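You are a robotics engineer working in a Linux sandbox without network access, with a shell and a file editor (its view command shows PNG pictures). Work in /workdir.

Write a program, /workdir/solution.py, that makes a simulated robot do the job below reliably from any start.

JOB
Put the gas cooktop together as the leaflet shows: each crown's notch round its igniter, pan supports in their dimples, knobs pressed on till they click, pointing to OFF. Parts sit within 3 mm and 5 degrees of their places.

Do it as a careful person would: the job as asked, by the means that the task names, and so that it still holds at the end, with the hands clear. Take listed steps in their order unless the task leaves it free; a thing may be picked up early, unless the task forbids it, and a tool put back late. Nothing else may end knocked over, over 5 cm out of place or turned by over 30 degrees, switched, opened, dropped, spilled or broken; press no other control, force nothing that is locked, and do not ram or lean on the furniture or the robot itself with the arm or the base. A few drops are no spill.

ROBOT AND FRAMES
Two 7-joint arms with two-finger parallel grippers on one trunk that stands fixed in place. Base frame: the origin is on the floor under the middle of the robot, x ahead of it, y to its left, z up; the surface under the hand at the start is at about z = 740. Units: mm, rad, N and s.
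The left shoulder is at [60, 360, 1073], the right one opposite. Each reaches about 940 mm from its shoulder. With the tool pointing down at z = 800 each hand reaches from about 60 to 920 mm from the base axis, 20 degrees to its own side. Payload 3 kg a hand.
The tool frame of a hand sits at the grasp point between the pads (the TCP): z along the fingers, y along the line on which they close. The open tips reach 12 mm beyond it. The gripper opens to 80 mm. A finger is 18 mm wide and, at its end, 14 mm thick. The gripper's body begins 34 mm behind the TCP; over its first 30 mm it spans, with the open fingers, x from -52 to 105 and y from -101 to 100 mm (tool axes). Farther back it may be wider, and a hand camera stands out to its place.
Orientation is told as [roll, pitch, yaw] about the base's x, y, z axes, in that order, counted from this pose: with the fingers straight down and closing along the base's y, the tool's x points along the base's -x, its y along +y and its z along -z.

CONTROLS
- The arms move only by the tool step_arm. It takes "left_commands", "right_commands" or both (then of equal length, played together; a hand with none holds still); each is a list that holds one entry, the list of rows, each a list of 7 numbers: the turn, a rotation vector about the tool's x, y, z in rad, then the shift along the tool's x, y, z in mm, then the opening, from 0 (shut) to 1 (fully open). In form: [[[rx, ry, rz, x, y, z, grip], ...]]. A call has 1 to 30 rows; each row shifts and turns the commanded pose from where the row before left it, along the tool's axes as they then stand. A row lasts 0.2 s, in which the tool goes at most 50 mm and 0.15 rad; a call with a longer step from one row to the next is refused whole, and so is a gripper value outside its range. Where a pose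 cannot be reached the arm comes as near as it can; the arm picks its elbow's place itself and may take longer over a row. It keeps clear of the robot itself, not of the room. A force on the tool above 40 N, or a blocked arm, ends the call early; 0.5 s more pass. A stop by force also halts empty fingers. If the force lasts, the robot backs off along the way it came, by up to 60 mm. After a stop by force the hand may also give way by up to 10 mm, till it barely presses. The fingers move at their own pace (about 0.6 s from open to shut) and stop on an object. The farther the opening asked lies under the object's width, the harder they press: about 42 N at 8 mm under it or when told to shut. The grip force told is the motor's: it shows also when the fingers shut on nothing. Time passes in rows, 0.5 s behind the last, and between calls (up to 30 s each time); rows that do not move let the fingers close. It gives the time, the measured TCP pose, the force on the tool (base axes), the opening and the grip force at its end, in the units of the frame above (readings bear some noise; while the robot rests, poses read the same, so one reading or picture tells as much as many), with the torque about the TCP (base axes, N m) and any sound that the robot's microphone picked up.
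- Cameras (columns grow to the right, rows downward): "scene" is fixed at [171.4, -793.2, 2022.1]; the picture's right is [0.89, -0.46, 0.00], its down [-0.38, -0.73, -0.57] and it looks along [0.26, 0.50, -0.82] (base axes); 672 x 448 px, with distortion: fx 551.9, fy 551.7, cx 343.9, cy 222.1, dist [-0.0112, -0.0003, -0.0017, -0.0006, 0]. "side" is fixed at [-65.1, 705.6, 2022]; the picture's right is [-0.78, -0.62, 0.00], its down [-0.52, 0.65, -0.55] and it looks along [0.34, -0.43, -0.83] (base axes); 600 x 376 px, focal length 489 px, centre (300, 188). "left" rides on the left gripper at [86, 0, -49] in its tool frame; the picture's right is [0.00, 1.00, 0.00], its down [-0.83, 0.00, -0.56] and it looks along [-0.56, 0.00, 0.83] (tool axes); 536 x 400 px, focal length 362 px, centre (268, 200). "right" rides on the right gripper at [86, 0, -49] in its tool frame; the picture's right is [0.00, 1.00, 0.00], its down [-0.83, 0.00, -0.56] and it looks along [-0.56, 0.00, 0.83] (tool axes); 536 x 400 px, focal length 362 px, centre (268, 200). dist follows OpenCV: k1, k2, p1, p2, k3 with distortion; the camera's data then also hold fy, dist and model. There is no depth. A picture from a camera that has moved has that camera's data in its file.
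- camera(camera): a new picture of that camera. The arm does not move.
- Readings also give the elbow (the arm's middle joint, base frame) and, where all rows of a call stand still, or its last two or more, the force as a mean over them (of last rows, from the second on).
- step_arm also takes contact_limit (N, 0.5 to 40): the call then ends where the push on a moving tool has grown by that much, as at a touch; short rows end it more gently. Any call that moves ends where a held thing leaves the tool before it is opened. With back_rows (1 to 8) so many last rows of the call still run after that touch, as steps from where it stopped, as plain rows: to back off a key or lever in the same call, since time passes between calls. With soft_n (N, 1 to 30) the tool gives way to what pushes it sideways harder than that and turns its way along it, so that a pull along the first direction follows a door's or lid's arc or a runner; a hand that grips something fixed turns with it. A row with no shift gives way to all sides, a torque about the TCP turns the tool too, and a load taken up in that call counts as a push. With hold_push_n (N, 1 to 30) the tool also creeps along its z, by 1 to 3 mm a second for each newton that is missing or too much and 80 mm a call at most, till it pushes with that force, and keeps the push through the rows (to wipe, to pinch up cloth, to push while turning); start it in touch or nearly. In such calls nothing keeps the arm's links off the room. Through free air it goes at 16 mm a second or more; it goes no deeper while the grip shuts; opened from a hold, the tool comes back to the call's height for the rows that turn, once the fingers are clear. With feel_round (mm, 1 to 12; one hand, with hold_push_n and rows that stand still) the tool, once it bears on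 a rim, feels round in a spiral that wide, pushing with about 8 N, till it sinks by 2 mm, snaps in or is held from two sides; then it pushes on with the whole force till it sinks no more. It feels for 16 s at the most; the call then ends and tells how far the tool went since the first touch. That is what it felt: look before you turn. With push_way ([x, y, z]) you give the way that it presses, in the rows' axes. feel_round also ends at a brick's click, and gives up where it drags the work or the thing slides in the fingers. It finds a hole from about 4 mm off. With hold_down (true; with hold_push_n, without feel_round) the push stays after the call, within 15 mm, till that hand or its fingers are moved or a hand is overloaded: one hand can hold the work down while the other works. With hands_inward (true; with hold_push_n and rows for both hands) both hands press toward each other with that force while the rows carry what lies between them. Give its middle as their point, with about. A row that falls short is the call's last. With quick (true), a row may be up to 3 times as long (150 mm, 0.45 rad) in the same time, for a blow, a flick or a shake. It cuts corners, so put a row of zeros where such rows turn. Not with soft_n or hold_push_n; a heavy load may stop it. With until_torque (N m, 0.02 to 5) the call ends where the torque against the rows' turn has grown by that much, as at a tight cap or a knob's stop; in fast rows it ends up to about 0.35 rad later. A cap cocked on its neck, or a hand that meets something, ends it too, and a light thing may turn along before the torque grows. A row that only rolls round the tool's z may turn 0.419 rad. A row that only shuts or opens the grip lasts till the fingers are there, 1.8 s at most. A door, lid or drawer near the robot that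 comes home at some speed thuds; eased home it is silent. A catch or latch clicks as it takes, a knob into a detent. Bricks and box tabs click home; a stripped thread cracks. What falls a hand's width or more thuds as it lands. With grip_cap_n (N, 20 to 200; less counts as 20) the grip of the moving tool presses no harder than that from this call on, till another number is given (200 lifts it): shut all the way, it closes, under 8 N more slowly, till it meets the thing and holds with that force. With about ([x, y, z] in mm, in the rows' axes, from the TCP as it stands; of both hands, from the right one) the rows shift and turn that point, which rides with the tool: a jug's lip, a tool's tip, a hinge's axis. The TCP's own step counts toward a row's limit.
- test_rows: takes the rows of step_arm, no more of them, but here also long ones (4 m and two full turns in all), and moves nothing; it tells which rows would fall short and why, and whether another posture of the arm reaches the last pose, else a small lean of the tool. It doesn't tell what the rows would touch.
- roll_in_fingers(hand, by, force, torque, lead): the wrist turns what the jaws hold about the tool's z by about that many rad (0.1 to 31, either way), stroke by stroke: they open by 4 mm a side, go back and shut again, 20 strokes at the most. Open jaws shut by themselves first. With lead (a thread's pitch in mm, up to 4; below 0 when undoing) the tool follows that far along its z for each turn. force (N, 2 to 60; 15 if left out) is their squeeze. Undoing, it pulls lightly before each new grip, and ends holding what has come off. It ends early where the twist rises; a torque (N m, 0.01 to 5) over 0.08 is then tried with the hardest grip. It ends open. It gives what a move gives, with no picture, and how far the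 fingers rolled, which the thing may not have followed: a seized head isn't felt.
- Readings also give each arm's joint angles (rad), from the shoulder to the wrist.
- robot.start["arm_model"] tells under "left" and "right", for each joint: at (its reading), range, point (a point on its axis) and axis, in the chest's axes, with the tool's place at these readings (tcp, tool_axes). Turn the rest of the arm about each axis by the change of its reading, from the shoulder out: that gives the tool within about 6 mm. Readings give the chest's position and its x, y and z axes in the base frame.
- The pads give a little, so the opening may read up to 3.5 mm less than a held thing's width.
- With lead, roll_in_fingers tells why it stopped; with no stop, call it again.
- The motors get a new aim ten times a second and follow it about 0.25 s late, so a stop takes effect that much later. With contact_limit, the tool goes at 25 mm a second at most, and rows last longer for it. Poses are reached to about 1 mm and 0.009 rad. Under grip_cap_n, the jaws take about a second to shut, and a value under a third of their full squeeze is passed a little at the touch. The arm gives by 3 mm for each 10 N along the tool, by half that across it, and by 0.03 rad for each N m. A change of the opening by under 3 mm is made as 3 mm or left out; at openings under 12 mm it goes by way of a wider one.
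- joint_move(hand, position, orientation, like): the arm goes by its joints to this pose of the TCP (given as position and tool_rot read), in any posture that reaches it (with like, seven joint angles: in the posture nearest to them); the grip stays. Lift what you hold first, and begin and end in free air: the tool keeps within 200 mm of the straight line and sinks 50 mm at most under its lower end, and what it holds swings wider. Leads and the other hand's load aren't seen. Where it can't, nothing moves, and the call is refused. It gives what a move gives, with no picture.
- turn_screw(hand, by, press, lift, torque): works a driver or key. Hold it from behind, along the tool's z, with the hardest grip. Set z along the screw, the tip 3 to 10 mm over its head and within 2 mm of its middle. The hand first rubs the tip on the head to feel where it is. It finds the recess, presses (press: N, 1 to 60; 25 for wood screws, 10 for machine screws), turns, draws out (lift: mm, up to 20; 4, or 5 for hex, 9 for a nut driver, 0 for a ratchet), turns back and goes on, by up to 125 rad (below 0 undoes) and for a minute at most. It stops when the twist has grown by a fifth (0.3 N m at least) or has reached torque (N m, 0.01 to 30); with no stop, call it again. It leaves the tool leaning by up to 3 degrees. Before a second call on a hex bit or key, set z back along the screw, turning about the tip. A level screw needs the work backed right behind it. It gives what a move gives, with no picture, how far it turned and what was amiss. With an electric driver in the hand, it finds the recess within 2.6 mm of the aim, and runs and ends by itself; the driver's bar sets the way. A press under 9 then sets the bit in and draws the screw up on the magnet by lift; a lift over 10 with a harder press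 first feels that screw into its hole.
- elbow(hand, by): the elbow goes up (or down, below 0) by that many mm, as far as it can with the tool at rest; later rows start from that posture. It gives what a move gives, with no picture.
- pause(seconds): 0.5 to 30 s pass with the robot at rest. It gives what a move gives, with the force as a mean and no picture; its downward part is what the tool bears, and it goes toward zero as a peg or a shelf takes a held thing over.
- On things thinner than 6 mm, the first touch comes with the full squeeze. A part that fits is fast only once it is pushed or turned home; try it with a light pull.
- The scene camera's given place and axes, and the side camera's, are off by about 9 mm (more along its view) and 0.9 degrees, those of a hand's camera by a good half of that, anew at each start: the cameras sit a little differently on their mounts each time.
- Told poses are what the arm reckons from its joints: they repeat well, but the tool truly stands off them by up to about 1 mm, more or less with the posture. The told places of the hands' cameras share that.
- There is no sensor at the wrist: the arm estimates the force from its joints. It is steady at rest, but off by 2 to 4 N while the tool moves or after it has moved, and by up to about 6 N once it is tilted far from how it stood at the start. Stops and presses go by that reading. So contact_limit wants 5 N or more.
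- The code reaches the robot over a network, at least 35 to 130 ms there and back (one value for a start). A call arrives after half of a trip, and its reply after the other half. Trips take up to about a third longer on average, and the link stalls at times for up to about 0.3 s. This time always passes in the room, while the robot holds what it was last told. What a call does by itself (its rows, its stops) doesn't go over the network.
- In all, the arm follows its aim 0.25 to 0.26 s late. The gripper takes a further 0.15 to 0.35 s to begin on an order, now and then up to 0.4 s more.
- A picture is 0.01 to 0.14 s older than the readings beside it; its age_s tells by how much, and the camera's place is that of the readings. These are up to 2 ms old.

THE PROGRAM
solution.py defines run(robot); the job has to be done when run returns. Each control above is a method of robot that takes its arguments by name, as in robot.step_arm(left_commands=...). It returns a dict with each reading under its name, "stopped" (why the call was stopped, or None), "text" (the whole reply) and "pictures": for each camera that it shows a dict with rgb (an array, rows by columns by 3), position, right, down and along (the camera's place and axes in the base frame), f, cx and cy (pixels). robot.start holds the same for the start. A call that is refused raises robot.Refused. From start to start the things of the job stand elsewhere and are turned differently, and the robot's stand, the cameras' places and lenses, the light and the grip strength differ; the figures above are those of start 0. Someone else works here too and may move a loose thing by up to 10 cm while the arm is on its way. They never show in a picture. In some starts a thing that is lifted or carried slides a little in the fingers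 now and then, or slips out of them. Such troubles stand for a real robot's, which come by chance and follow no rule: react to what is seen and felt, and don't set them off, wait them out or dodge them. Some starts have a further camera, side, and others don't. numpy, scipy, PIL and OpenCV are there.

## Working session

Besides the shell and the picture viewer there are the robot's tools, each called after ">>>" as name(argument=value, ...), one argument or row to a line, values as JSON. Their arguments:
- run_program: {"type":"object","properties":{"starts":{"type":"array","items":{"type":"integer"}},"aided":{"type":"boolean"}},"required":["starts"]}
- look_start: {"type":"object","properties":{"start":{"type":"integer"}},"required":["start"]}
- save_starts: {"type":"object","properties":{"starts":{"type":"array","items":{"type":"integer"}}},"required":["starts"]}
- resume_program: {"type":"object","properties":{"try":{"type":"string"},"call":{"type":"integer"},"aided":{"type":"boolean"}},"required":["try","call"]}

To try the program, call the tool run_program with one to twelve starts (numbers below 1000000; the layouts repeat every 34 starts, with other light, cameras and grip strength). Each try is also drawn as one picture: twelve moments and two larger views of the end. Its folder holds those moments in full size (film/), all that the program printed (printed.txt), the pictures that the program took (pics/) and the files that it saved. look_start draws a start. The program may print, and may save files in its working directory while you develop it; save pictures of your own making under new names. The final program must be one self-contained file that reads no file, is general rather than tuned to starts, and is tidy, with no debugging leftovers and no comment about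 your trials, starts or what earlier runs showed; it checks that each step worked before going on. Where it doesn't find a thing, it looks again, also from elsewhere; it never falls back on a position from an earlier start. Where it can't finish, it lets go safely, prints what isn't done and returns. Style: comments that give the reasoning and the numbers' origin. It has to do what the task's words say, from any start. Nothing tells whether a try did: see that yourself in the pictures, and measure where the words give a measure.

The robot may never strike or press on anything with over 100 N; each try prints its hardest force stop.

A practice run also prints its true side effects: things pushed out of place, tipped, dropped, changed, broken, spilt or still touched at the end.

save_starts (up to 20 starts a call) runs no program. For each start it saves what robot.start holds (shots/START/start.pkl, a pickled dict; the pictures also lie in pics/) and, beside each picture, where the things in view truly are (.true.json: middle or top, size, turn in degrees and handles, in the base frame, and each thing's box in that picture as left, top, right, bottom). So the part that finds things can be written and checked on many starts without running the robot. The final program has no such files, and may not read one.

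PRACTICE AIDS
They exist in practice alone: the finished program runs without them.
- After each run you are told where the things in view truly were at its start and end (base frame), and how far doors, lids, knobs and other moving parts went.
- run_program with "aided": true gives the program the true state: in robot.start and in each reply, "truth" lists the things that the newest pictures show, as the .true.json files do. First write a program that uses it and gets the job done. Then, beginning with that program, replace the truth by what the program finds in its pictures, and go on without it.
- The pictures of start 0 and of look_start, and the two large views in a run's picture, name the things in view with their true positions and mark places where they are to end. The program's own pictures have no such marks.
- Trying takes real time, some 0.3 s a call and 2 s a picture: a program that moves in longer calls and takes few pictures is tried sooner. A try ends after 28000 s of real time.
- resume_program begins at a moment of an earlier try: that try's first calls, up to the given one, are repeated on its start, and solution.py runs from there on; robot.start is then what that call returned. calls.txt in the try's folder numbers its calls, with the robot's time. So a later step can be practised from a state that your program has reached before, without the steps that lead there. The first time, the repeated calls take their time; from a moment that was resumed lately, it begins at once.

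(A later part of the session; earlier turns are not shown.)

```bash
cd /workdir && sed -n 1,290p src/60_job.py
```

```text
# ---------------------------------------------------------------------------- the job

TRAVEL_Z = 870.0        # of an empty hand, whose tips then clear a seated pan support
SURVEY_HEIGHT = 530.0   # of the camera over the table, of which it then takes in 780 by 580 mm
# How far over its seat a part is lined up: 5 mm or more above the cup, spindle or dimple.
HOVER = {"crown": 20.0, "cap": 14.0, "support": 15.0, "seal": 31.0, "knob": 30.0}
MEETING = np.array([430.0, 0.0, 1040.0])    # where the hands meet: high, and short of the leaflet


class Job:
    def __init__(self, robot):
        self.arms = [Arm(robot, "right"), Arm(robot, "left")]
        self.scene = None
        self.leaflet_home = None
        self.searches = 0
        self.fallen = set()     # the kinds of which a part may lie any way up
        self.refusal = robot.Refused

    # ------------------------------------------------------------------------ getting about

    def parking(self, arm):
        """High at the arm's own side; the left one has to stay short of the wall."""
        if arm.side == "right":
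            return stance((340, -600, 1060), 0)
        return stance((340, 420 if self.scene is None else np.clip(self.scene.cooktop.p[1] + 560, 420, 680), 1060), 0)

    def travel(self, arm, goal):
        for other in self.arms:
            if other is not arm and apart(other.at, self.parking(other)) > 20:
                self.find_way(other, self.parking(other))
        self.find_way(arm, goal)

    def find_way(self, arm, goal):
        arm.raise_elbow()
        if self.scene is None:
            return arm.go(goal)     # both ends are higher than anything on the table
        if arm.load:
            # Carried just over the plate, a part that slips out doesn't fall far.
            lowest = PLATE_Z + 12 + arm.load.kind.grip_height
        else:
            lowest = TRAVEL_Z if apart(arm.at, goal) > 40 else min(arm.at[2], goal[2])
        for path in islice(routes(arm, goal, Relief(self.scene.bodies()), lowest), 10):
            if arm.can_follow(path):
                return arm.go(*path, pace=30.0 if arm.load else 45.0)
        arm.refused.append(goal)
        raise NoWay(f"the {arm.side} arm finds no free way")

    # ------------------------------------------------------------------------ looking round

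    def look_from(self, arm, x, y, tilt):
        """A wide view from over this spot, looking ahead by the tilt (degrees)."""
        back = SURVEY_HEIGHT * np.tan(np.radians(tilt))
        aim = np.array([x + back, np.clip(y, arm.shoulder[1] - 260, arm.shoulder[1] + 260), TABLE_Z])
        self.travel(arm, arm.outlook(aim, SURVEY_HEIGHT, back, 0.0))
        return arm.look()

    def overview(self, arm, shift=(0, 0)):
        """Four views of the arm's half of the table."""
        one, other = self.scene.cooktop.p[1] + np.array((-90, -430) if arm.side == "right" else (250, 560))
        for x, y, tilt in ((400, one, 5), (400, other, 5), (590, other, 20), (590, one, 20)):
            yield self.look_from(arm, x + shift[0], y + shift[1], tilt)

    def look_at(self, arm, aim, height, twist):
        """A close view from an upright hand at this height over the aim, with its wrist turned (degrees)."""
        yaw = arm.middle_yaw(aim) - arm.outward * np.radians(twist)
        ahead = (height - CAMERA_IN_TOOL.p[2]) * np.tan(CAMERA_TILT) - CAMERA_IN_TOOL.p[0]
        self.travel(arm, arm.drawn_in(stance(aim + height * UP - ahead * heading(yaw), yaw)))
        return arm.look()

    def calibrate(self, arm, views):
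        aim = self.scene.cooktop((0, -50, 0) if arm.side == "right" else (0, 170, 0))
        views = views + [self.look_at(arm, aim, *how) for how in ((190, -60), (110, -80), (60, 0), (110, 80))]
        arm.mount, fit = calibrate(views, arm.mount, self.scene.cooktop)
        if fit.match < 0.4:
            raise Setback(f"the {arm.side} camera's pictures of the plate don't agree")
        self.scene.cooktop = Pose.level(*fit.pose.p[:2], PLATE_Z, fit.pose.yaw)

    def survey(self):
        for (x, tilt), arm in product(((400, 5), (560, 15), (300, 10)), self.arms):
            fit = find_cooktop(self.look_from(arm, x, 300 if arm.side == "left" else -100, tilt))
            if fit:
                self.scene = Scene(Pose.level(*fit.pose.p[:2], PLATE_Z, fit.pose.yaw))
                break
        else:
            raise Setback("the cooktop wasn't found")
        views = []
        for arm in sorted(self.arms, key=lambda other: other is not arm):
            views += self.overview(arm)
            self.calibrate(arm, views[-4:])
        fit = find_leaflet(views[2:4] + views[6:], self.scene.cooktop)
        self.leaflet_home = self.scene.leaflet = fit.pose if fit else self.look_for_leaflet()
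        self.scene.take_in([part for view, kind in product(views, [*ROUND_KINDS, SUPPORT])
                            for part in self.scene.sightings(view, kind, view.aim(TABLE_Z), 420)])

    def look_for_leaflet(self):
        for x, tilt in ((540, 20), (460, 30)):
            views = [self.look_from(arm, x, self.scene.cooktop.p[1] + 70 + 170 * arm.outward, tilt) for arm in self.arms]
            fit = find_leaflet(views, self.scene.cooktop)
            if fit:
                return fit.pose
        return None

    def views_round(self, point):
        """Views down on a point from several sides, first by the nearer hand."""
        arms = sorted(self.arms, key=lambda arm: np.linalg.norm(point - arm.shoulder) + 0.2 * np.linalg.norm(point - arm.at[:3]))
        # The steep view sees behind the slab; in the slanting one, less light glares on black tops.
        for arm, (back, side) in product(arms, ((130, -50), (50, 50), (90, 0))):
            yaw = arm.bearing(point)
            aim = np.r_[point[:2], TABLE_Z] + side * heading(yaw + np.pi / 2)
            try:
                # From this height the camera takes in 15 cm or more all round.
                self.travel(arm, self.scene.lifted_clear(arm, arm.outlook(aim, 360.0, back, yaw)))
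            except NoWay:
                continue
            arm.set_jaws(FULL_OPENING)
            yield arm.look()

    def look_round(self, kind, point):
        """Look for a part that has fallen or been moved near this point."""
        views = list(islice(self.views_round(point), 2))
        if kind not in self.fallen:
            return self.scene.take_in([part for view in views for part in self.scene.sightings(view, kind, point, 220)])
        # It may have come to rest on a cup or on other parts.  Chance matches stay under 0.55,
        # and nothing is mistaken for a support; a poorer match is tried when searching is in vain.
        least = 0.4 if kind is SUPPORT else max(0.62 - 0.06 * self.searches, 0.45)
        for lift in (0.0, 14.0, 30.0):
            if views and self.scene.lacks(kind):
                self.scene.take_in([part for part in self.scene.strays(views, kind, point, 220, lift) if part.match > least])

    def look_anew(self, part):
        self.scene.loose.remove(part)
        self.look_round(part.kind, part.middle)

    def search(self, kind):
        """Look over the table again, each time from somewhat other places."""
        self.fallen.add(kind)
        shift = 50 * heading(2.4 * self.searches)
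        for arm in sorted(self.arms, key=lambda arm: -apart(arm.at, self.parking(arm))):
            hunches = [part for view in self.overview(arm, shift)
                       for part in self.scene.strays([view], kind, view.aim(TABLE_Z), 420)]
            for part in sorted(hunches, key=lambda part: -part.match)[:3]:
                self.look_round(kind, part.middle)
                if not self.scene.lacks(kind):
                    return
        self.searches += 1

    # ------------------------------------------------------------------------ taking a part

    @staticmethod
    def refit(view, part, reach):
        """Fit a loose part anew, within reach (mm) of where it was."""
        level = abs(part.pose.R[2, 2]) > 0.998
        spread = (0, 0, 0, 0.05 * (part.kind is SUPPORT)) if level else (1, 0.03, 0.03, 0.08)
        fit = fit_shape([view], part.kind.shape, part.pose, (reach, reach, *spread), reach, Pose(part.middle, np.eye(3)))
        return Part(part.kind, fit.pose, fit.match * (fit.count >= 20))

    def watch(self, arm, part):
        """Look at the part below the hand; tells whether it lies still, as it was thought to."""
        kind, view = part.kind, arm.look()
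        seen = self.refit(view, part, 6)
        if kind in self.fallen and kind is not SUPPORT:
            # Only from this near do a seal's two faces differ; the right one fits better by 0.04 to 0.2.
            other = self.refit(view, Part(kind, kind.resting(turn((np.pi, 0, 0)) @ part.pose.R, part.foot)), 6)
            seen = other if other.match > seen.match + 0.02 else seen
        if seen.match < 0.5:
            self.look_anew(part)
            raise Setback(f"the {kind.name} has been moved")
        if kind.mark is not None and seen.upright:
            pose, clarity = find_mark(view, kind, seen.pose)
            pose = pose if clarity > 1.5 else seen.pose
            seen.pose = fit_shape([view], kind.marked_shape, pose, (1, 1, 0, 0, 0, 0.05), 1).pose
        moved = np.linalg.norm(seen.middle - part.middle)
        part.pose = seen.pose
        return moved < 3

    def choose(self, seat):
        """The part for this seat that is easiest to take."""
        parts = self.scene.known(seat.kind)
        if not parts:
            raise Setback(f"no {seat.kind.name} was found")
        # What has fallen onto the cooktop has to go before anything else is set down there.
        parts = [part for part in parts if self.scene.on_slab(part.middle, 0 if part.upright else part.kind.radius)] or parts
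        options = [(grip.cost, part) for part in parts for grip in grips(self.arms, part, seat, self.scene)[:1]]
        if options:
            return min(options, key=lambda option: option[0])[1]
        for part in parts:
            if self.make_room(part, seat):
                return part
        for arm in self.arms:
            arm.refused.clear()
        self.fallen.add(seat.kind)
        self.look_anew(parts[0])
        raise Setback(f"no hand can get at the {seat.kind.name}")

    def make_room(self, part, seat):
        """Set a neighbour aside or slide the leaflet, if a hand then gets at the part."""
        scene = self.scene
        neighbours = [(other, scene.empty_seats(other.kind)[0]) for other in scene.loose if other is not part]
        neighbours += [(other.part, other) for other in scene.seats if other.kind is SUPPORT and other.part]
        for other, its_seat in neighbours:
            if (np.linalg.norm(other.middle - part.middle) < other.kind.radius + 130
                    and grips(self.arms, part, seat, scene.without(other)) and grips(self.arms, other, its_seat, scene)):
                if its_seat.part:
                    self.unseat(its_seat)
                self.set_aside(self.take(other, its_seat).arm, its_seat, shun=part.middle)
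                return True
        for back, along in product((0, 25, 70), (60, -60, 100, -100, 45, -45, 30, -30, 0, 150, -150, 220, -220)):
            shift = scene.cooktop.R @ (back, along, 0)
            if leaflet_grip(self.arms, scene, shift) and grips(
                    self.arms, part, seat, replace(scene, leaflet=scene.leaflet.shifted(shift))):
                self.slide_leaflet(shift)
                return True
        return False

    def slide_leaflet(self, shift):
        found = leaflet_grip(self.arms, self.scene, shift)
        if not found:
            raise Setback("no hand can slide the leaflet")
        arm, at = found
        self.travel(arm, backed_off(at, 60))
        arm.set_jaws(50)
        start = arm.at
        if not arm.move(at, pace=5.0, contact_limit=8):
            arm.set_jaws(0)
            arm.move(arm.at + stance(shift, 0), pace=5.0, contact_limit=20)
            arm.set_jaws(50)
            self.scene.leaflet = self.scene.leaflet.shifted((arm.at[:3] - at[:3]) * (1, 1, 0))
            start = backed_off(arm.at, 60)
        arm.go(start, pace=10.0)
        self.scene.leaflet = self.look_for_leaflet() or self.scene.leaflet

    def take(self, part, seat):
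        """Close a hand on a part for this seat."""
        still, missed = False, []
        for _ in range(7):
            found = grips(self.arms, part, seat, self.scene)
            if not found:
                break
            grip, relief = found[0], self.scene.relief_round(part.kind, part.middle)
            arm = grip.arm
            above = next(at for at in (raised(grip.at, by) for by in (70, 100, 130)) if in_sight(at, part, relief))
            if not still or apart(arm.at, above) > 25:
                self.travel(arm, above)
                arm.set_jaws(gaping(part.kind))
                still = self.watch(arm, part)
            # If the part is still there after a miss, something may hide it from below: the jaws will tell.
            elif self.close_on(arm, part, grip.at, in_sight(grip.at, part, relief) and not missed):
                return grip
            else:
                still = False
                missed.append(grip)
        for grip in missed:
            grip.arm.refused.append(grip.at)
        self.fallen.add(part.kind)
        self.look_anew(part)
        raise Setback(f"the {part.kind.name} couldn't be gripped")

    def close_on(self, arm, part, at, visible):
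        """Go down round the part and grip it, unless it has been moved meanwhile."""
        above = raised(at, arm.at[2] - at[2])
        arm.go(above)
        arm.move(at, pace=5.0, contact_limit=8)
        seen = self.refit(arm.look(), part, 3) if visible else part
        # In the hand's shadow less of the outline shows.
        still = seen.match > 0.2 and np.linalg.norm(seen.middle - part.middle) < 3
        if still and arm.at[2] > at[2] + 2.5:
            arm.refused.append(at)
        elif still:
            at = at + stance((seen.middle - part.middle) * (1, 1, 0), 0)
            part.pose = seen.pose
            if apart(arm.at, at) > 1:
                arm.move(at, pace=5.0, contact_limit=8)
            if self.clasp(arm, part):
                self.scene.loose.remove(part)
                return True
        arm.go(raised(arm.at, above[2] - arm.at[2]))
        return False

    def clasp(self, arm, part):
        """Shut the jaws; if they don't find the part's width, they open again."""
        arm.set_jaws(0)
        if not -3.5 < arm.opening - part.kind.grip_width < 5:
            arm.set_jaws(gaping(part.kind))
            return False
        arm.load, arm.hold = part, squared(part.kind, arm.tool.inverse() * part.pose)
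        return True

    def hand_over(self, giver):
        """Turn a part over: the other hand takes it from the opposite side, with its jaws crosswise.
```

```bash
cd /workdir && sed -n 290,560p src/60_job.py; cat dev/trace.py
```

```text
        Gives the arm that has the part in the end.
        """
        taker, = (arm for arm in self.arms if arm is not giver)
        part, kind = giver.load, giver.load.kind
        # Turned this way about their own axes, the hands keep the left elbow away from the wall.
        facing = {arm: stance(MEETING, 0, *np.radians((-60, -90) if arm.side == "left" else (30, 90))) for arm in self.arms}
        back = {arm: stance((0, 60 * arm.outward, 0), 0) for arm in self.arms}
        upright = {arm: stance(MEETING + (0, 280 * arm.outward, 0), 0) for arm in self.arms}
        self.travel(giver, upright[giver])
        # The giver makes up for a slant in its grip, so that the part faces the taker squarely.
        offer = tool_pose(facing[giver]) * Pose(np.zeros(3), turn((0, -slant(giver.hold), 0)))
        giver.go(stance_of(offer, 0.0), pace=30.0)
        part.pose = giver.tool * giver.hold
        at = stance(part.pose(kind.grip_height * UP), *facing[taker][3:])
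        taker.go(upright[taker], at + back[taker])
        taker.set_jaws(gaping(kind))
        taker.move(at, pace=5.0, contact_limit=8)
        if apart(taker.at, at) < 3 and self.clasp(taker, part):
            giver.set_jaws(gaping(kind))
            giver.load = None
        for arm in sorted(self.arms, key=lambda arm: arm.load is not None):
            arm.go(arm.at + back[arm], upright[arm], pace=30.0)
        return giver if giver.load else taker

    # ------------------------------------------------------------------------ setting it down

    def check_hold(self, arm, view):
        """Measure anew how the part sits in the fingers, where it may have slid by some mm."""
        kind = arm.load.kind
        if arm.opening < kind.grip_width - 3.5:
            raise Setback(f"the {kind.name} has slipped")
        # The pointer is seen too much aslant here to tell a knob's turn better than before the grip.
        turning = 0.03 if kind.family in ("crown", "support") else 0
        frame = Pose(view.tool((0, 0, 3.5)), view.tool.R)
        fits = []
        for slide in ((0, 0, 0), (0, 0, 4), (4, 0, 0), (-4, 0, 0), (0, 0, 8)):
            fits.append(fit_shape([view], kind.marked_shape, view.tool * arm.hold.shifted(slide),
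                                  (1.5, 0.5, 0.7, 0, 0.01, turning), 3, frame))
            if fits[-1].match > 0.55:
                break
        fit = max(fits, key=lambda fit: fit.match + 0.15 * (fit is fits[0]))
        if fit.match < 0.25:
            raise Setback(f"the {kind.name} has shifted in the fingers")
        # A cap's glossy rim may hardly show against its crown; such a fit only tells that it is there.
        if fit.match > 0.45:
            arm.hold = view.tool.inverse() * fit.pose

    def let_go(self, arm):
        part = arm.load
        part.pose = arm.tool * arm.hold
        arm.set_jaws(gaping(part.kind))
        arm.load = None
        self.scene.loose.append(part)
        arm.move(raised(arm.at, 55), pace=15.0)
        return part

    def put_down(self, arm):
        """Lower the held part till it bears on something, and let go of it."""
        kind, flipped = arm.load.kind, upside_down(arm.hold)
        height = Part(kind, arm.tool * arm.hold).foot[2] - TABLE_Z
        arm.move(raised(arm.at, -min(height + 4, headroom(arm.at))), pace=4.0, contact_limit=6)
        part = self.let_go(arm)
        part.pose = lying(kind, np.r_[part.middle[:2], self.scene.floor(part.middle)], part.pose.yaw, flipped)
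        return part

    def set_aside(self, arm, seat, shun=None):
        """Put the part on a free spot of the table, from which it can be taken to its seat."""
        at = staging_stance(arm, self.arms, seat, self.scene, shun)
        if at is None:
            self.look_anew(self.put_down(arm))
            raise Setback("there is no room on the table")
        self.travel(arm, raised(at, 30))
        self.put_down(arm)

    def plate_in(self, view, parts):
        """The cooktop as this view has it, which takes out what the arm's posture adds."""
        frame = Pose(view.tool.p * (1, 1, 0) + PLATE_Z * UP, np.eye(3))
        fit = fit_shape([view], COOKTOP, self.scene.cooktop, (1.5, 1.5, 0.5, 0, 0, 0.003), 2.5, frame,
                        bodies_of(self.scene.seated + parts))
        return fit.pose if fit.match > 0.4 and fit.count > 30 else self.scene.cooktop

    def line_up(self, arm, seat):
        """Bring the part over its seat; gives the stance that puts it home."""
        kind, home = seat.kind, seat.pose(self.scene.cooktop)
        cost, pose, at = best_setting(arm, kind, arm.hold, like_poses(kind, home),
                                      self.scene.relief_round(kind, home.p))
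        if np.isinf(cost):
            raise Setback(f"the {kind.name} can't be seated in this grip")
        on_plate = self.scene.cooktop.inverse() * pose
        self.travel(arm, raised(at, HOVER[kind.family] + 6))
        for _ in range(4):
            view = arm.look()
            self.check_hold(arm, view)
            plate = self.plate_in(view, [Part(kind, view.tool * arm.hold)])
            at = stance_holding(arm, arm.hold, plate * on_plate)
            off = apart(raised(at, arm.at[2] - at[2]), arm.at)
            arm.go(raised(at, HOVER[kind.family]))
            if off < 1.5:
                break
        return at

    def put_home(self, arm, seat):
        kind = seat.kind
        at = self.line_up(arm, seat)
        arm.heard = ""
        arm.move(raised(at, -3), pace=2.5, contact_limit=6)
        if arm.at[2] > at[2] + 3:
            arm.stay(10, hold_push_n=6, feel_round=4)
        if arm.at[2] > at[2] + 4:
            raise Setback(f"the {kind.name} doesn't go in")
        if kind is SEAL:
            arm.move(raised(arm.at, -8), pace=1.0, contact_limit=14)
        if kind is KNOB:
            # A push fit takes up to about 25 N, and the force that is told may be 4 N off.
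            for push in (30, 37, 37):
                if not arm.heard:
                    arm.move(raised(arm.at, -16), pace=1.0, contact_limit=push)
            if not arm.heard:
                raise Setback("the knob doesn't click")
        self.inspect(arm, seat, self.let_go(arm))

    def seen_home(self, view, seat, part):
        """The part's pose, if the view shows it in its seat."""
        kind = seat.kind
        plate = self.plate_in(view, [part])
        home = min(like_poses(kind, seat.pose(plate)), key=lambda pose: abs(wrap(pose.yaw - part.pose.yaw)))
        turning = 0.05 if kind.mark is not None or kind is SUPPORT else 0
        above = [other.part for other in self.scene.seats if other.below is seat and other.part]
        fit = fit_shape([view], kind.marked_shape, home, (1, 1, 2, 0.02, 0.02, turning), 3, screens=bodies_of(above))
        error = home.inverse() * fit.pose
        # The task allows 3 mm and 5 degrees; what is left over covers the measurement.
        # A wide part stands on something as soon as its rim is 2 mm high.
        if (fit.match > 0.55 and np.linalg.norm(error.p) < 2.5 and error.tilt * kind.radius < 2
                and max(error.tilt, abs(error.yaw)) < np.radians(3)):
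            return fit.pose
        return None

    def inspect(self, arm, seat, part):
        """Check that the part sits in its place; if it doesn't, it stays among the loose ones."""
        pose = self.seen_home(arm.look(), seat, part)
        if not pose:
            arm.move(arm.drawn_in(raised(arm.at, 40)))
            pose = self.seen_home(arm.look(), seat, part)
        if not pose:
            self.fallen.add(seat.kind)
            self.look_anew(part)
            raise Setback(f"the {seat.kind.name} doesn't sit right")
        self.scene.loose.remove(part)
        part.pose, seat.part = pose, part

    # ------------------------------------------------------------------------ the whole job

    def still_home(self, seat):
        # From straight above, a black cap doesn't stand out against the black disc beneath it.
        aim = seat.part.middle
        arm = min(self.arms, key=lambda arm: np.linalg.norm(aim - arm.shoulder))
        return any(self.seen_home(self.look_at(arm, aim, 80, twist), seat, seat.part)
                   for twist in (-45, 15, -100))

    def unseat(self, seat):
        part, seat.part = seat.part, None
        self.scene.loose.append(part)
        self.fallen.add(part.kind)
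        return part

    def review(self):
        """Look at the burners again, in case a later step has knocked one; tells whether all is well."""
        well = True
        for seat in self.scene.seats:
            if seat.kind is SUPPORT and seat.part:
                if not self.still_home(seat.below):
                    well, support = False, self.unseat(seat)
                    self.unseat(seat.below)
                    self.set_aside(self.take(support, seat).arm, seat)
                elif not self.still_home(seat):
                    well = False
                    self.unseat(seat)
        return well

    def empty_hands(self):
        """After a setback: set aside what is still held, and look for what has slipped out."""
        for arm in self.arms:
            if arm.load:
                kind = arm.load.kind
                self.fallen.add(kind)
                arm.stay(3)     # time for empty jaws to shut
                if arm.opening > 2.5:
                    self.set_aside(arm, self.scene.empty_seats(kind)[0])
                else:
                    arm.load = None
                    self.look_round(kind, arm.at[:3])

    def persist(self, what, step, *arguments, tries=3):
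        """Try a step till it tells that it is done."""
        for _ in range(tries):
            try:
                self.empty_hands()
                if step(*arguments) is not False:
                    return True
            except (Setback, self.refusal) as setback:
                print(f"{what}: {setback}")
        return False

    def fill(self, seat):
        if self.scene.lacks(seat.kind):
            self.search(seat.kind)
        grip = self.take(self.choose(seat), seat)
        if grip.direct:
            self.put_home(grip.arm, seat)
        elif upside_down(grip.arm.hold):
            self.set_aside(self.hand_over(grip.arm), seat)
        else:
            self.set_aside(grip.arm, seat)
        return grip.direct

    def assemble(self):
        """Fill the seats in their order, going back to any that has had to be emptied again."""
        given_up = set()
        for _ in range(2 * len(self.scene.seats)):
            seat = next((seat for seat in self.scene.seats if not seat.part and seat not in given_up
                         and (seat.below is None or seat.below.part)), None)
            if seat is None:
                if self.persist("last look", self.review, tries=1):
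                    return
            elif not self.persist(seat.name, self.fill, seat, tries=15):
                given_up.add(seat)

    def leaflet_shift(self):
        """The way back to where the leaflet stood."""
        middle = (LEAFLET_BASE[0][1] / 2, 0, 0)
        return self.leaflet_home(middle) - self.scene.leaflet(middle) if self.leaflet_home else np.zeros(3)

    def restore_leaflet(self):
        if np.linalg.norm(self.leaflet_shift()) > 20:
            self.slide_leaflet(self.leaflet_shift())
        return bool(np.linalg.norm(self.leaflet_shift()) <= 20)

    def withdraw(self):
        for arm in self.arms:
            self.find_way(arm, self.parking(arm))

    def run(self):
        for arm in self.arms:
            arm.move(raised(arm.at, 1060 - arm.at[2]))
        if not self.persist("looking round", self.survey):
            return print("Not done: nothing could be put in place.")
        self.assemble()
        undone = [seat.name for seat in self.scene.seats if not seat.part]
        if not self.persist("leaflet", self.restore_leaflet):
            undone.append("the leaflet isn't back in its place")
        for arm in self.arms:
            if arm.load:
                self.put_down(arm)
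        self.persist("withdrawing", self.withdraw)
        print("Not done: " + ", ".join(undone) if undone else "The cooktop is put together.")


def run(robot):
    Job(robot).run()
# ---- development tracing (not part of the final program)
import pickle as _pk, time as _t, sys as _sys, traceback as _tb
_LOG=open('trace.txt','w'); _N=[0]; _T=[0.0]; _TRUTH=[None]
def _log(*a): print('%5.0f'%_T[0],*a,file=_LOG,flush=True)
def _r(x,n=1): return np.round(np.asarray(x,float),n).tolist()
def _pp(P): return '%s rpy%s'%(_r(P.p),_r(Rotation.from_matrix(P.R).as_euler('xyz',degrees=True)))
def _who():
    f=_sys._getframe(2)
    while f and not (isinstance(f.f_locals.get('self'),Job) and f.f_code.co_name not in('find_way','travel','w','<genexpr>','<listcomp>')): f=f.f_back
    return f.f_code.co_name if f else '?'
class _Robot:
    def __init__(s,r): s.r=r; s.start=r.start; s.Refused=r.Refused; s.calls=0
    def step_arm(s,**k):
        r=s.r.step_arm(**k); s.calls+=1; _T[0]=r['time']; side='left' if 'left_commands' in k else 'right'
        o={a:b for a,b in k.items() if 'commands' not in a}
        _log(' #%d'%s.calls,_who(),side[0],len(k[side+'_commands'][0]),o or '',r[side+'_position'],_r(np.degrees(r[side+'_tool_rot'])),'f',r[side+'_force'],'w',r[side+'_gripper_width'],'e',_r(r[side+'_elbow'],0),r.get('heard',''),(r['stopped'] or '')[:130],*[l[:160] for l in r['text'].split('\n') if 'out of reach' in l])
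        return r
    def elbow(s,**k):
        r=s.r.elbow(**k); s.calls+=1; _T[0]=r['time']; side=k['hand']
        _log(' #%d'%s.calls,'ELBOW',side[0],0,r[side+'_position'],_r(np.degrees(r[side+'_tool_rot'])),'f',r[side+'_force'],'w',r[side+'_gripper_width'],'e',_r(r[side+'_elbow'],0),'by %d'%k['by'],_r(r[side+'_joint angles']),(r['stopped'] or '')[:130])
        return r
    def test_rows(s,**k):
        r=s.r.test_rows(**k); s.calls+=1
        if 'fall short' in r['text']: _log('  test_rows',r['text'][:300])
        return r
    def camera(s,**k):
        r=s.r.camera(**k); s.calls+=1; s.pic=r['pictures'][k['camera']]; _TRUTH[0]=r.get('truth'); return r
    def __getattr__(s,n): return getattr(s.r,n)
_look=Arm.look
def look(self):
    v=_look(self); _N[0]+=1; w=_who(); v.n=_N[0]
    _pk.dump(dict(pic=self.robot.pic,p=self.tool.p,w=self.opening,mount=self.mount,side=self.side,truth=_TRUTH[0],who=w,load=self.load and self.load.kind.name,hold=self.load and (self.hold.p,self.hold.R),
        ck=_JOB[0].scene and (_JOB[0].scene.cooktop.p,_JOB[0].scene.cooktop.yaw),seated=[(p.kind.name,p.pose.p,p.pose.R) for p in _JOB[0].scene.seated] if _JOB[0].scene else [],loose=[(p.kind.name,p.pose.p,p.pose.R) for p in _JOB[0].scene.loose] if _JOB[0].scene else []),open('v%03d.pkl'%_N[0],'wb'))
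    _log(' LOOK v%03d'%_N[0],w); return v
Arm.look=look
_fit=fit_shape
def fit_shape(views,shape,pose,*a,**k):
    f=_fit(views,shape,pose,*a,**k); w=_sys._getframe(1).f_code.co_name
    if w=='<genexpr>': w='refit'
    if not w.startswith('find'): _log('    fit',w,'m%.2f n%d'%(f.match,f.count),'d',_pp(Pose(f.pose.p-pose.p,f.pose.R@pose.R.T)),'->',_r(f.pose.p),_r(np.degrees(f.pose.yaw)))
    return f
def _wrap(name,after):
    fn=getattr(Job,name)
    def w(self,*a,**k):
        r=fn(self,*a,**k); after(self,r,*a); return r
    setattr(Job,name,w)
def _true(kind,p):
    c=[t for t in _TRUTH[0] or [] if kind.family in t['name'] and np.hypot(*(np.array(t['centre'][:2])-p[:2]))<30]
    return [(t['centre'],t['yaw'],t['tilt'],t['foot_top_z']) for t in c]
_wrap('calibrate',lambda s,r,arm,v:_log('CAL',arm.side,_r(arm.mount[:3]),_r(arm.mount[3:],4),_pp(s.scene.cooktop)))
_wrap('survey',lambda s,r:_log('SURVEY leaflet',s.scene.leaflet and _pp(s.scene.leaflet),*['\n      %s %s %.0f m%.2f'%(p.kind.name,_r(p.pose.p[:2],0),np.degrees(p.pose.yaw),p.match) for p in s.scene.loose]))
_wrap('take',lambda s,r,part,seat:_log('TOOK',seat.name,r.arm.side,'c%.1f'%r.cost,_r(r.at[:3]),_r(np.degrees(r.at[3:])),'direct' if r.direct else 'STAGE'))
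_wrap('slide_leaflet',lambda s,r,shift:_log('SLID',_r(shift),_pp(s.scene.leaflet),[(t['centre'],t['yaw'],t['tilt']) for t in _TRUTH[0] or [] if t['name']=='leaflet']))
_wrap('check_hold',lambda s,r,arm,v:_log('    hold',_r(arm.hold.p),'part',_pp(v.tool*arm.hold),_true(arm.load.kind,v.tool.p)))
_wrap('inspect',lambda s,r,arm,seat,part:_log('SEATED',seat.name,_true(seat.kind,part.pose.p)))
_wrap('look_round',lambda s,r,k,p:_log('ROUND',k.name,_r(p,0),[(_r(q.middle),_r(np.degrees(q.pose.tilt),0),_r(q.match,2)) for q in s.scene.loose if q.kind is k],[(t['centre'],t['tilt']) for t in _TRUTH[0] or [] if k.family in t['name']]))
_SEEN=set(); _JOB=[None]; _print=print
def run(robot):
    global print
    def print(*a,**k):
        if 'file' in k: return _print(*a,**k)
        _log('PRINT',*a); m=str(a[0]).replace('stopped in row','row').replace('the held thing left the tool','SLIP')
        if 'SLIP' in m: m=m.split(':')[0]+' SLIP'
        if m[-30:] not in _SEEN or 'SLIP' in m: _print(m[:700 if 'Error' in m else 110])
        _SEEN.add(m[-30:])
    t=_t.time(); R=_Robot(robot); _JOB[0]=Job(R)
    try: _JOB[0].run()
    except Exception: print(_tb.format_exc()[-700:])
    _print('time %.0f real %.0f cpu %.0f calls %d pics %d'%(_T[0],_t.time()-t,_t.process_time(),R.calls,_N[0]))
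```

```bash
cd /workdir && cp -r src /tmp/src_032 && ls runs/032_start209 | head -20 && for s in 209 210 213 214; do echo == $s; grep -E "SEATED|PRINT" runs/032_start$s/trace.txt | cut -c1-120; done
```

```text
calls.txt
film
film.png
pics
printed.txt
solution.py
trace.txt
v001.pkl
v002.pkl
v003.pkl
v004.pkl
v005.pkl
v006.pkl
v007.pkl
v008.pkl
v009.pkl
v010.pkl
v011.pkl
v012.pkl
v013.pkl
== 209
   96 SEATED large crown []
  124 SEATED small crown []
  152 SEATED large cap []
  180 SEATED small cap []
  198 PRINT pan support over the large burner: the left arm was stopped: stopped in row 9 (left hand): the held thing le
  258 SEATED pan support over the large burner []
  286 SEATED pan support over the small burner []
  317 SEATED far seal []
  382 SEATED near seal []
  443 SEATED far knob []
  503 SEATED near knob []
  525 PRINT The cooktop is put together.
== 210
   97 SEATED large crown []
  129 SEATED small crown []
  160 SEATED large cap []
  188 SEATED small cap []
  216 SEATED pan support over the large burner []
  246 SEATED pan support over the small burner []
  276 SEATED far seal []
  330 SEATED near seal []
  361 SEATED far knob []
  423 SEATED near knob []
  442 PRINT The cooktop is put together.
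== 213
   95 SEATED large crown []
  126 SEATED small crown []
  156 SEATED large cap []
  172 PRINT small cap: the small cap has been moved
  186 PRINT small cap: the right arm was stopped: stopped in row 4 (right hand): the held thing left the tool; the comma
  221 SEATED small cap []
  249 SEATED pan support over the large burner []
  278 SEATED pan support over the small burner []
  308 SEATED far seal []
  349 SEATED near seal []
  379 SEATED far knob []
  409 SEATED near knob []
  435 PRINT The cooktop is put together.
== 214
  105 SEATED large crown []
  141 SEATED small crown []
  171 SEATED large cap []
  200 SEATED small cap []
  238 SEATED pan support over the large burner []
  269 SEATED pan support over the small burner []
  297 SEATED far seal []
  354 SEATED near seal []
  391 SEATED far knob []
  423 SEATED near knob []
  444 PRINT The cooktop is put together.
```

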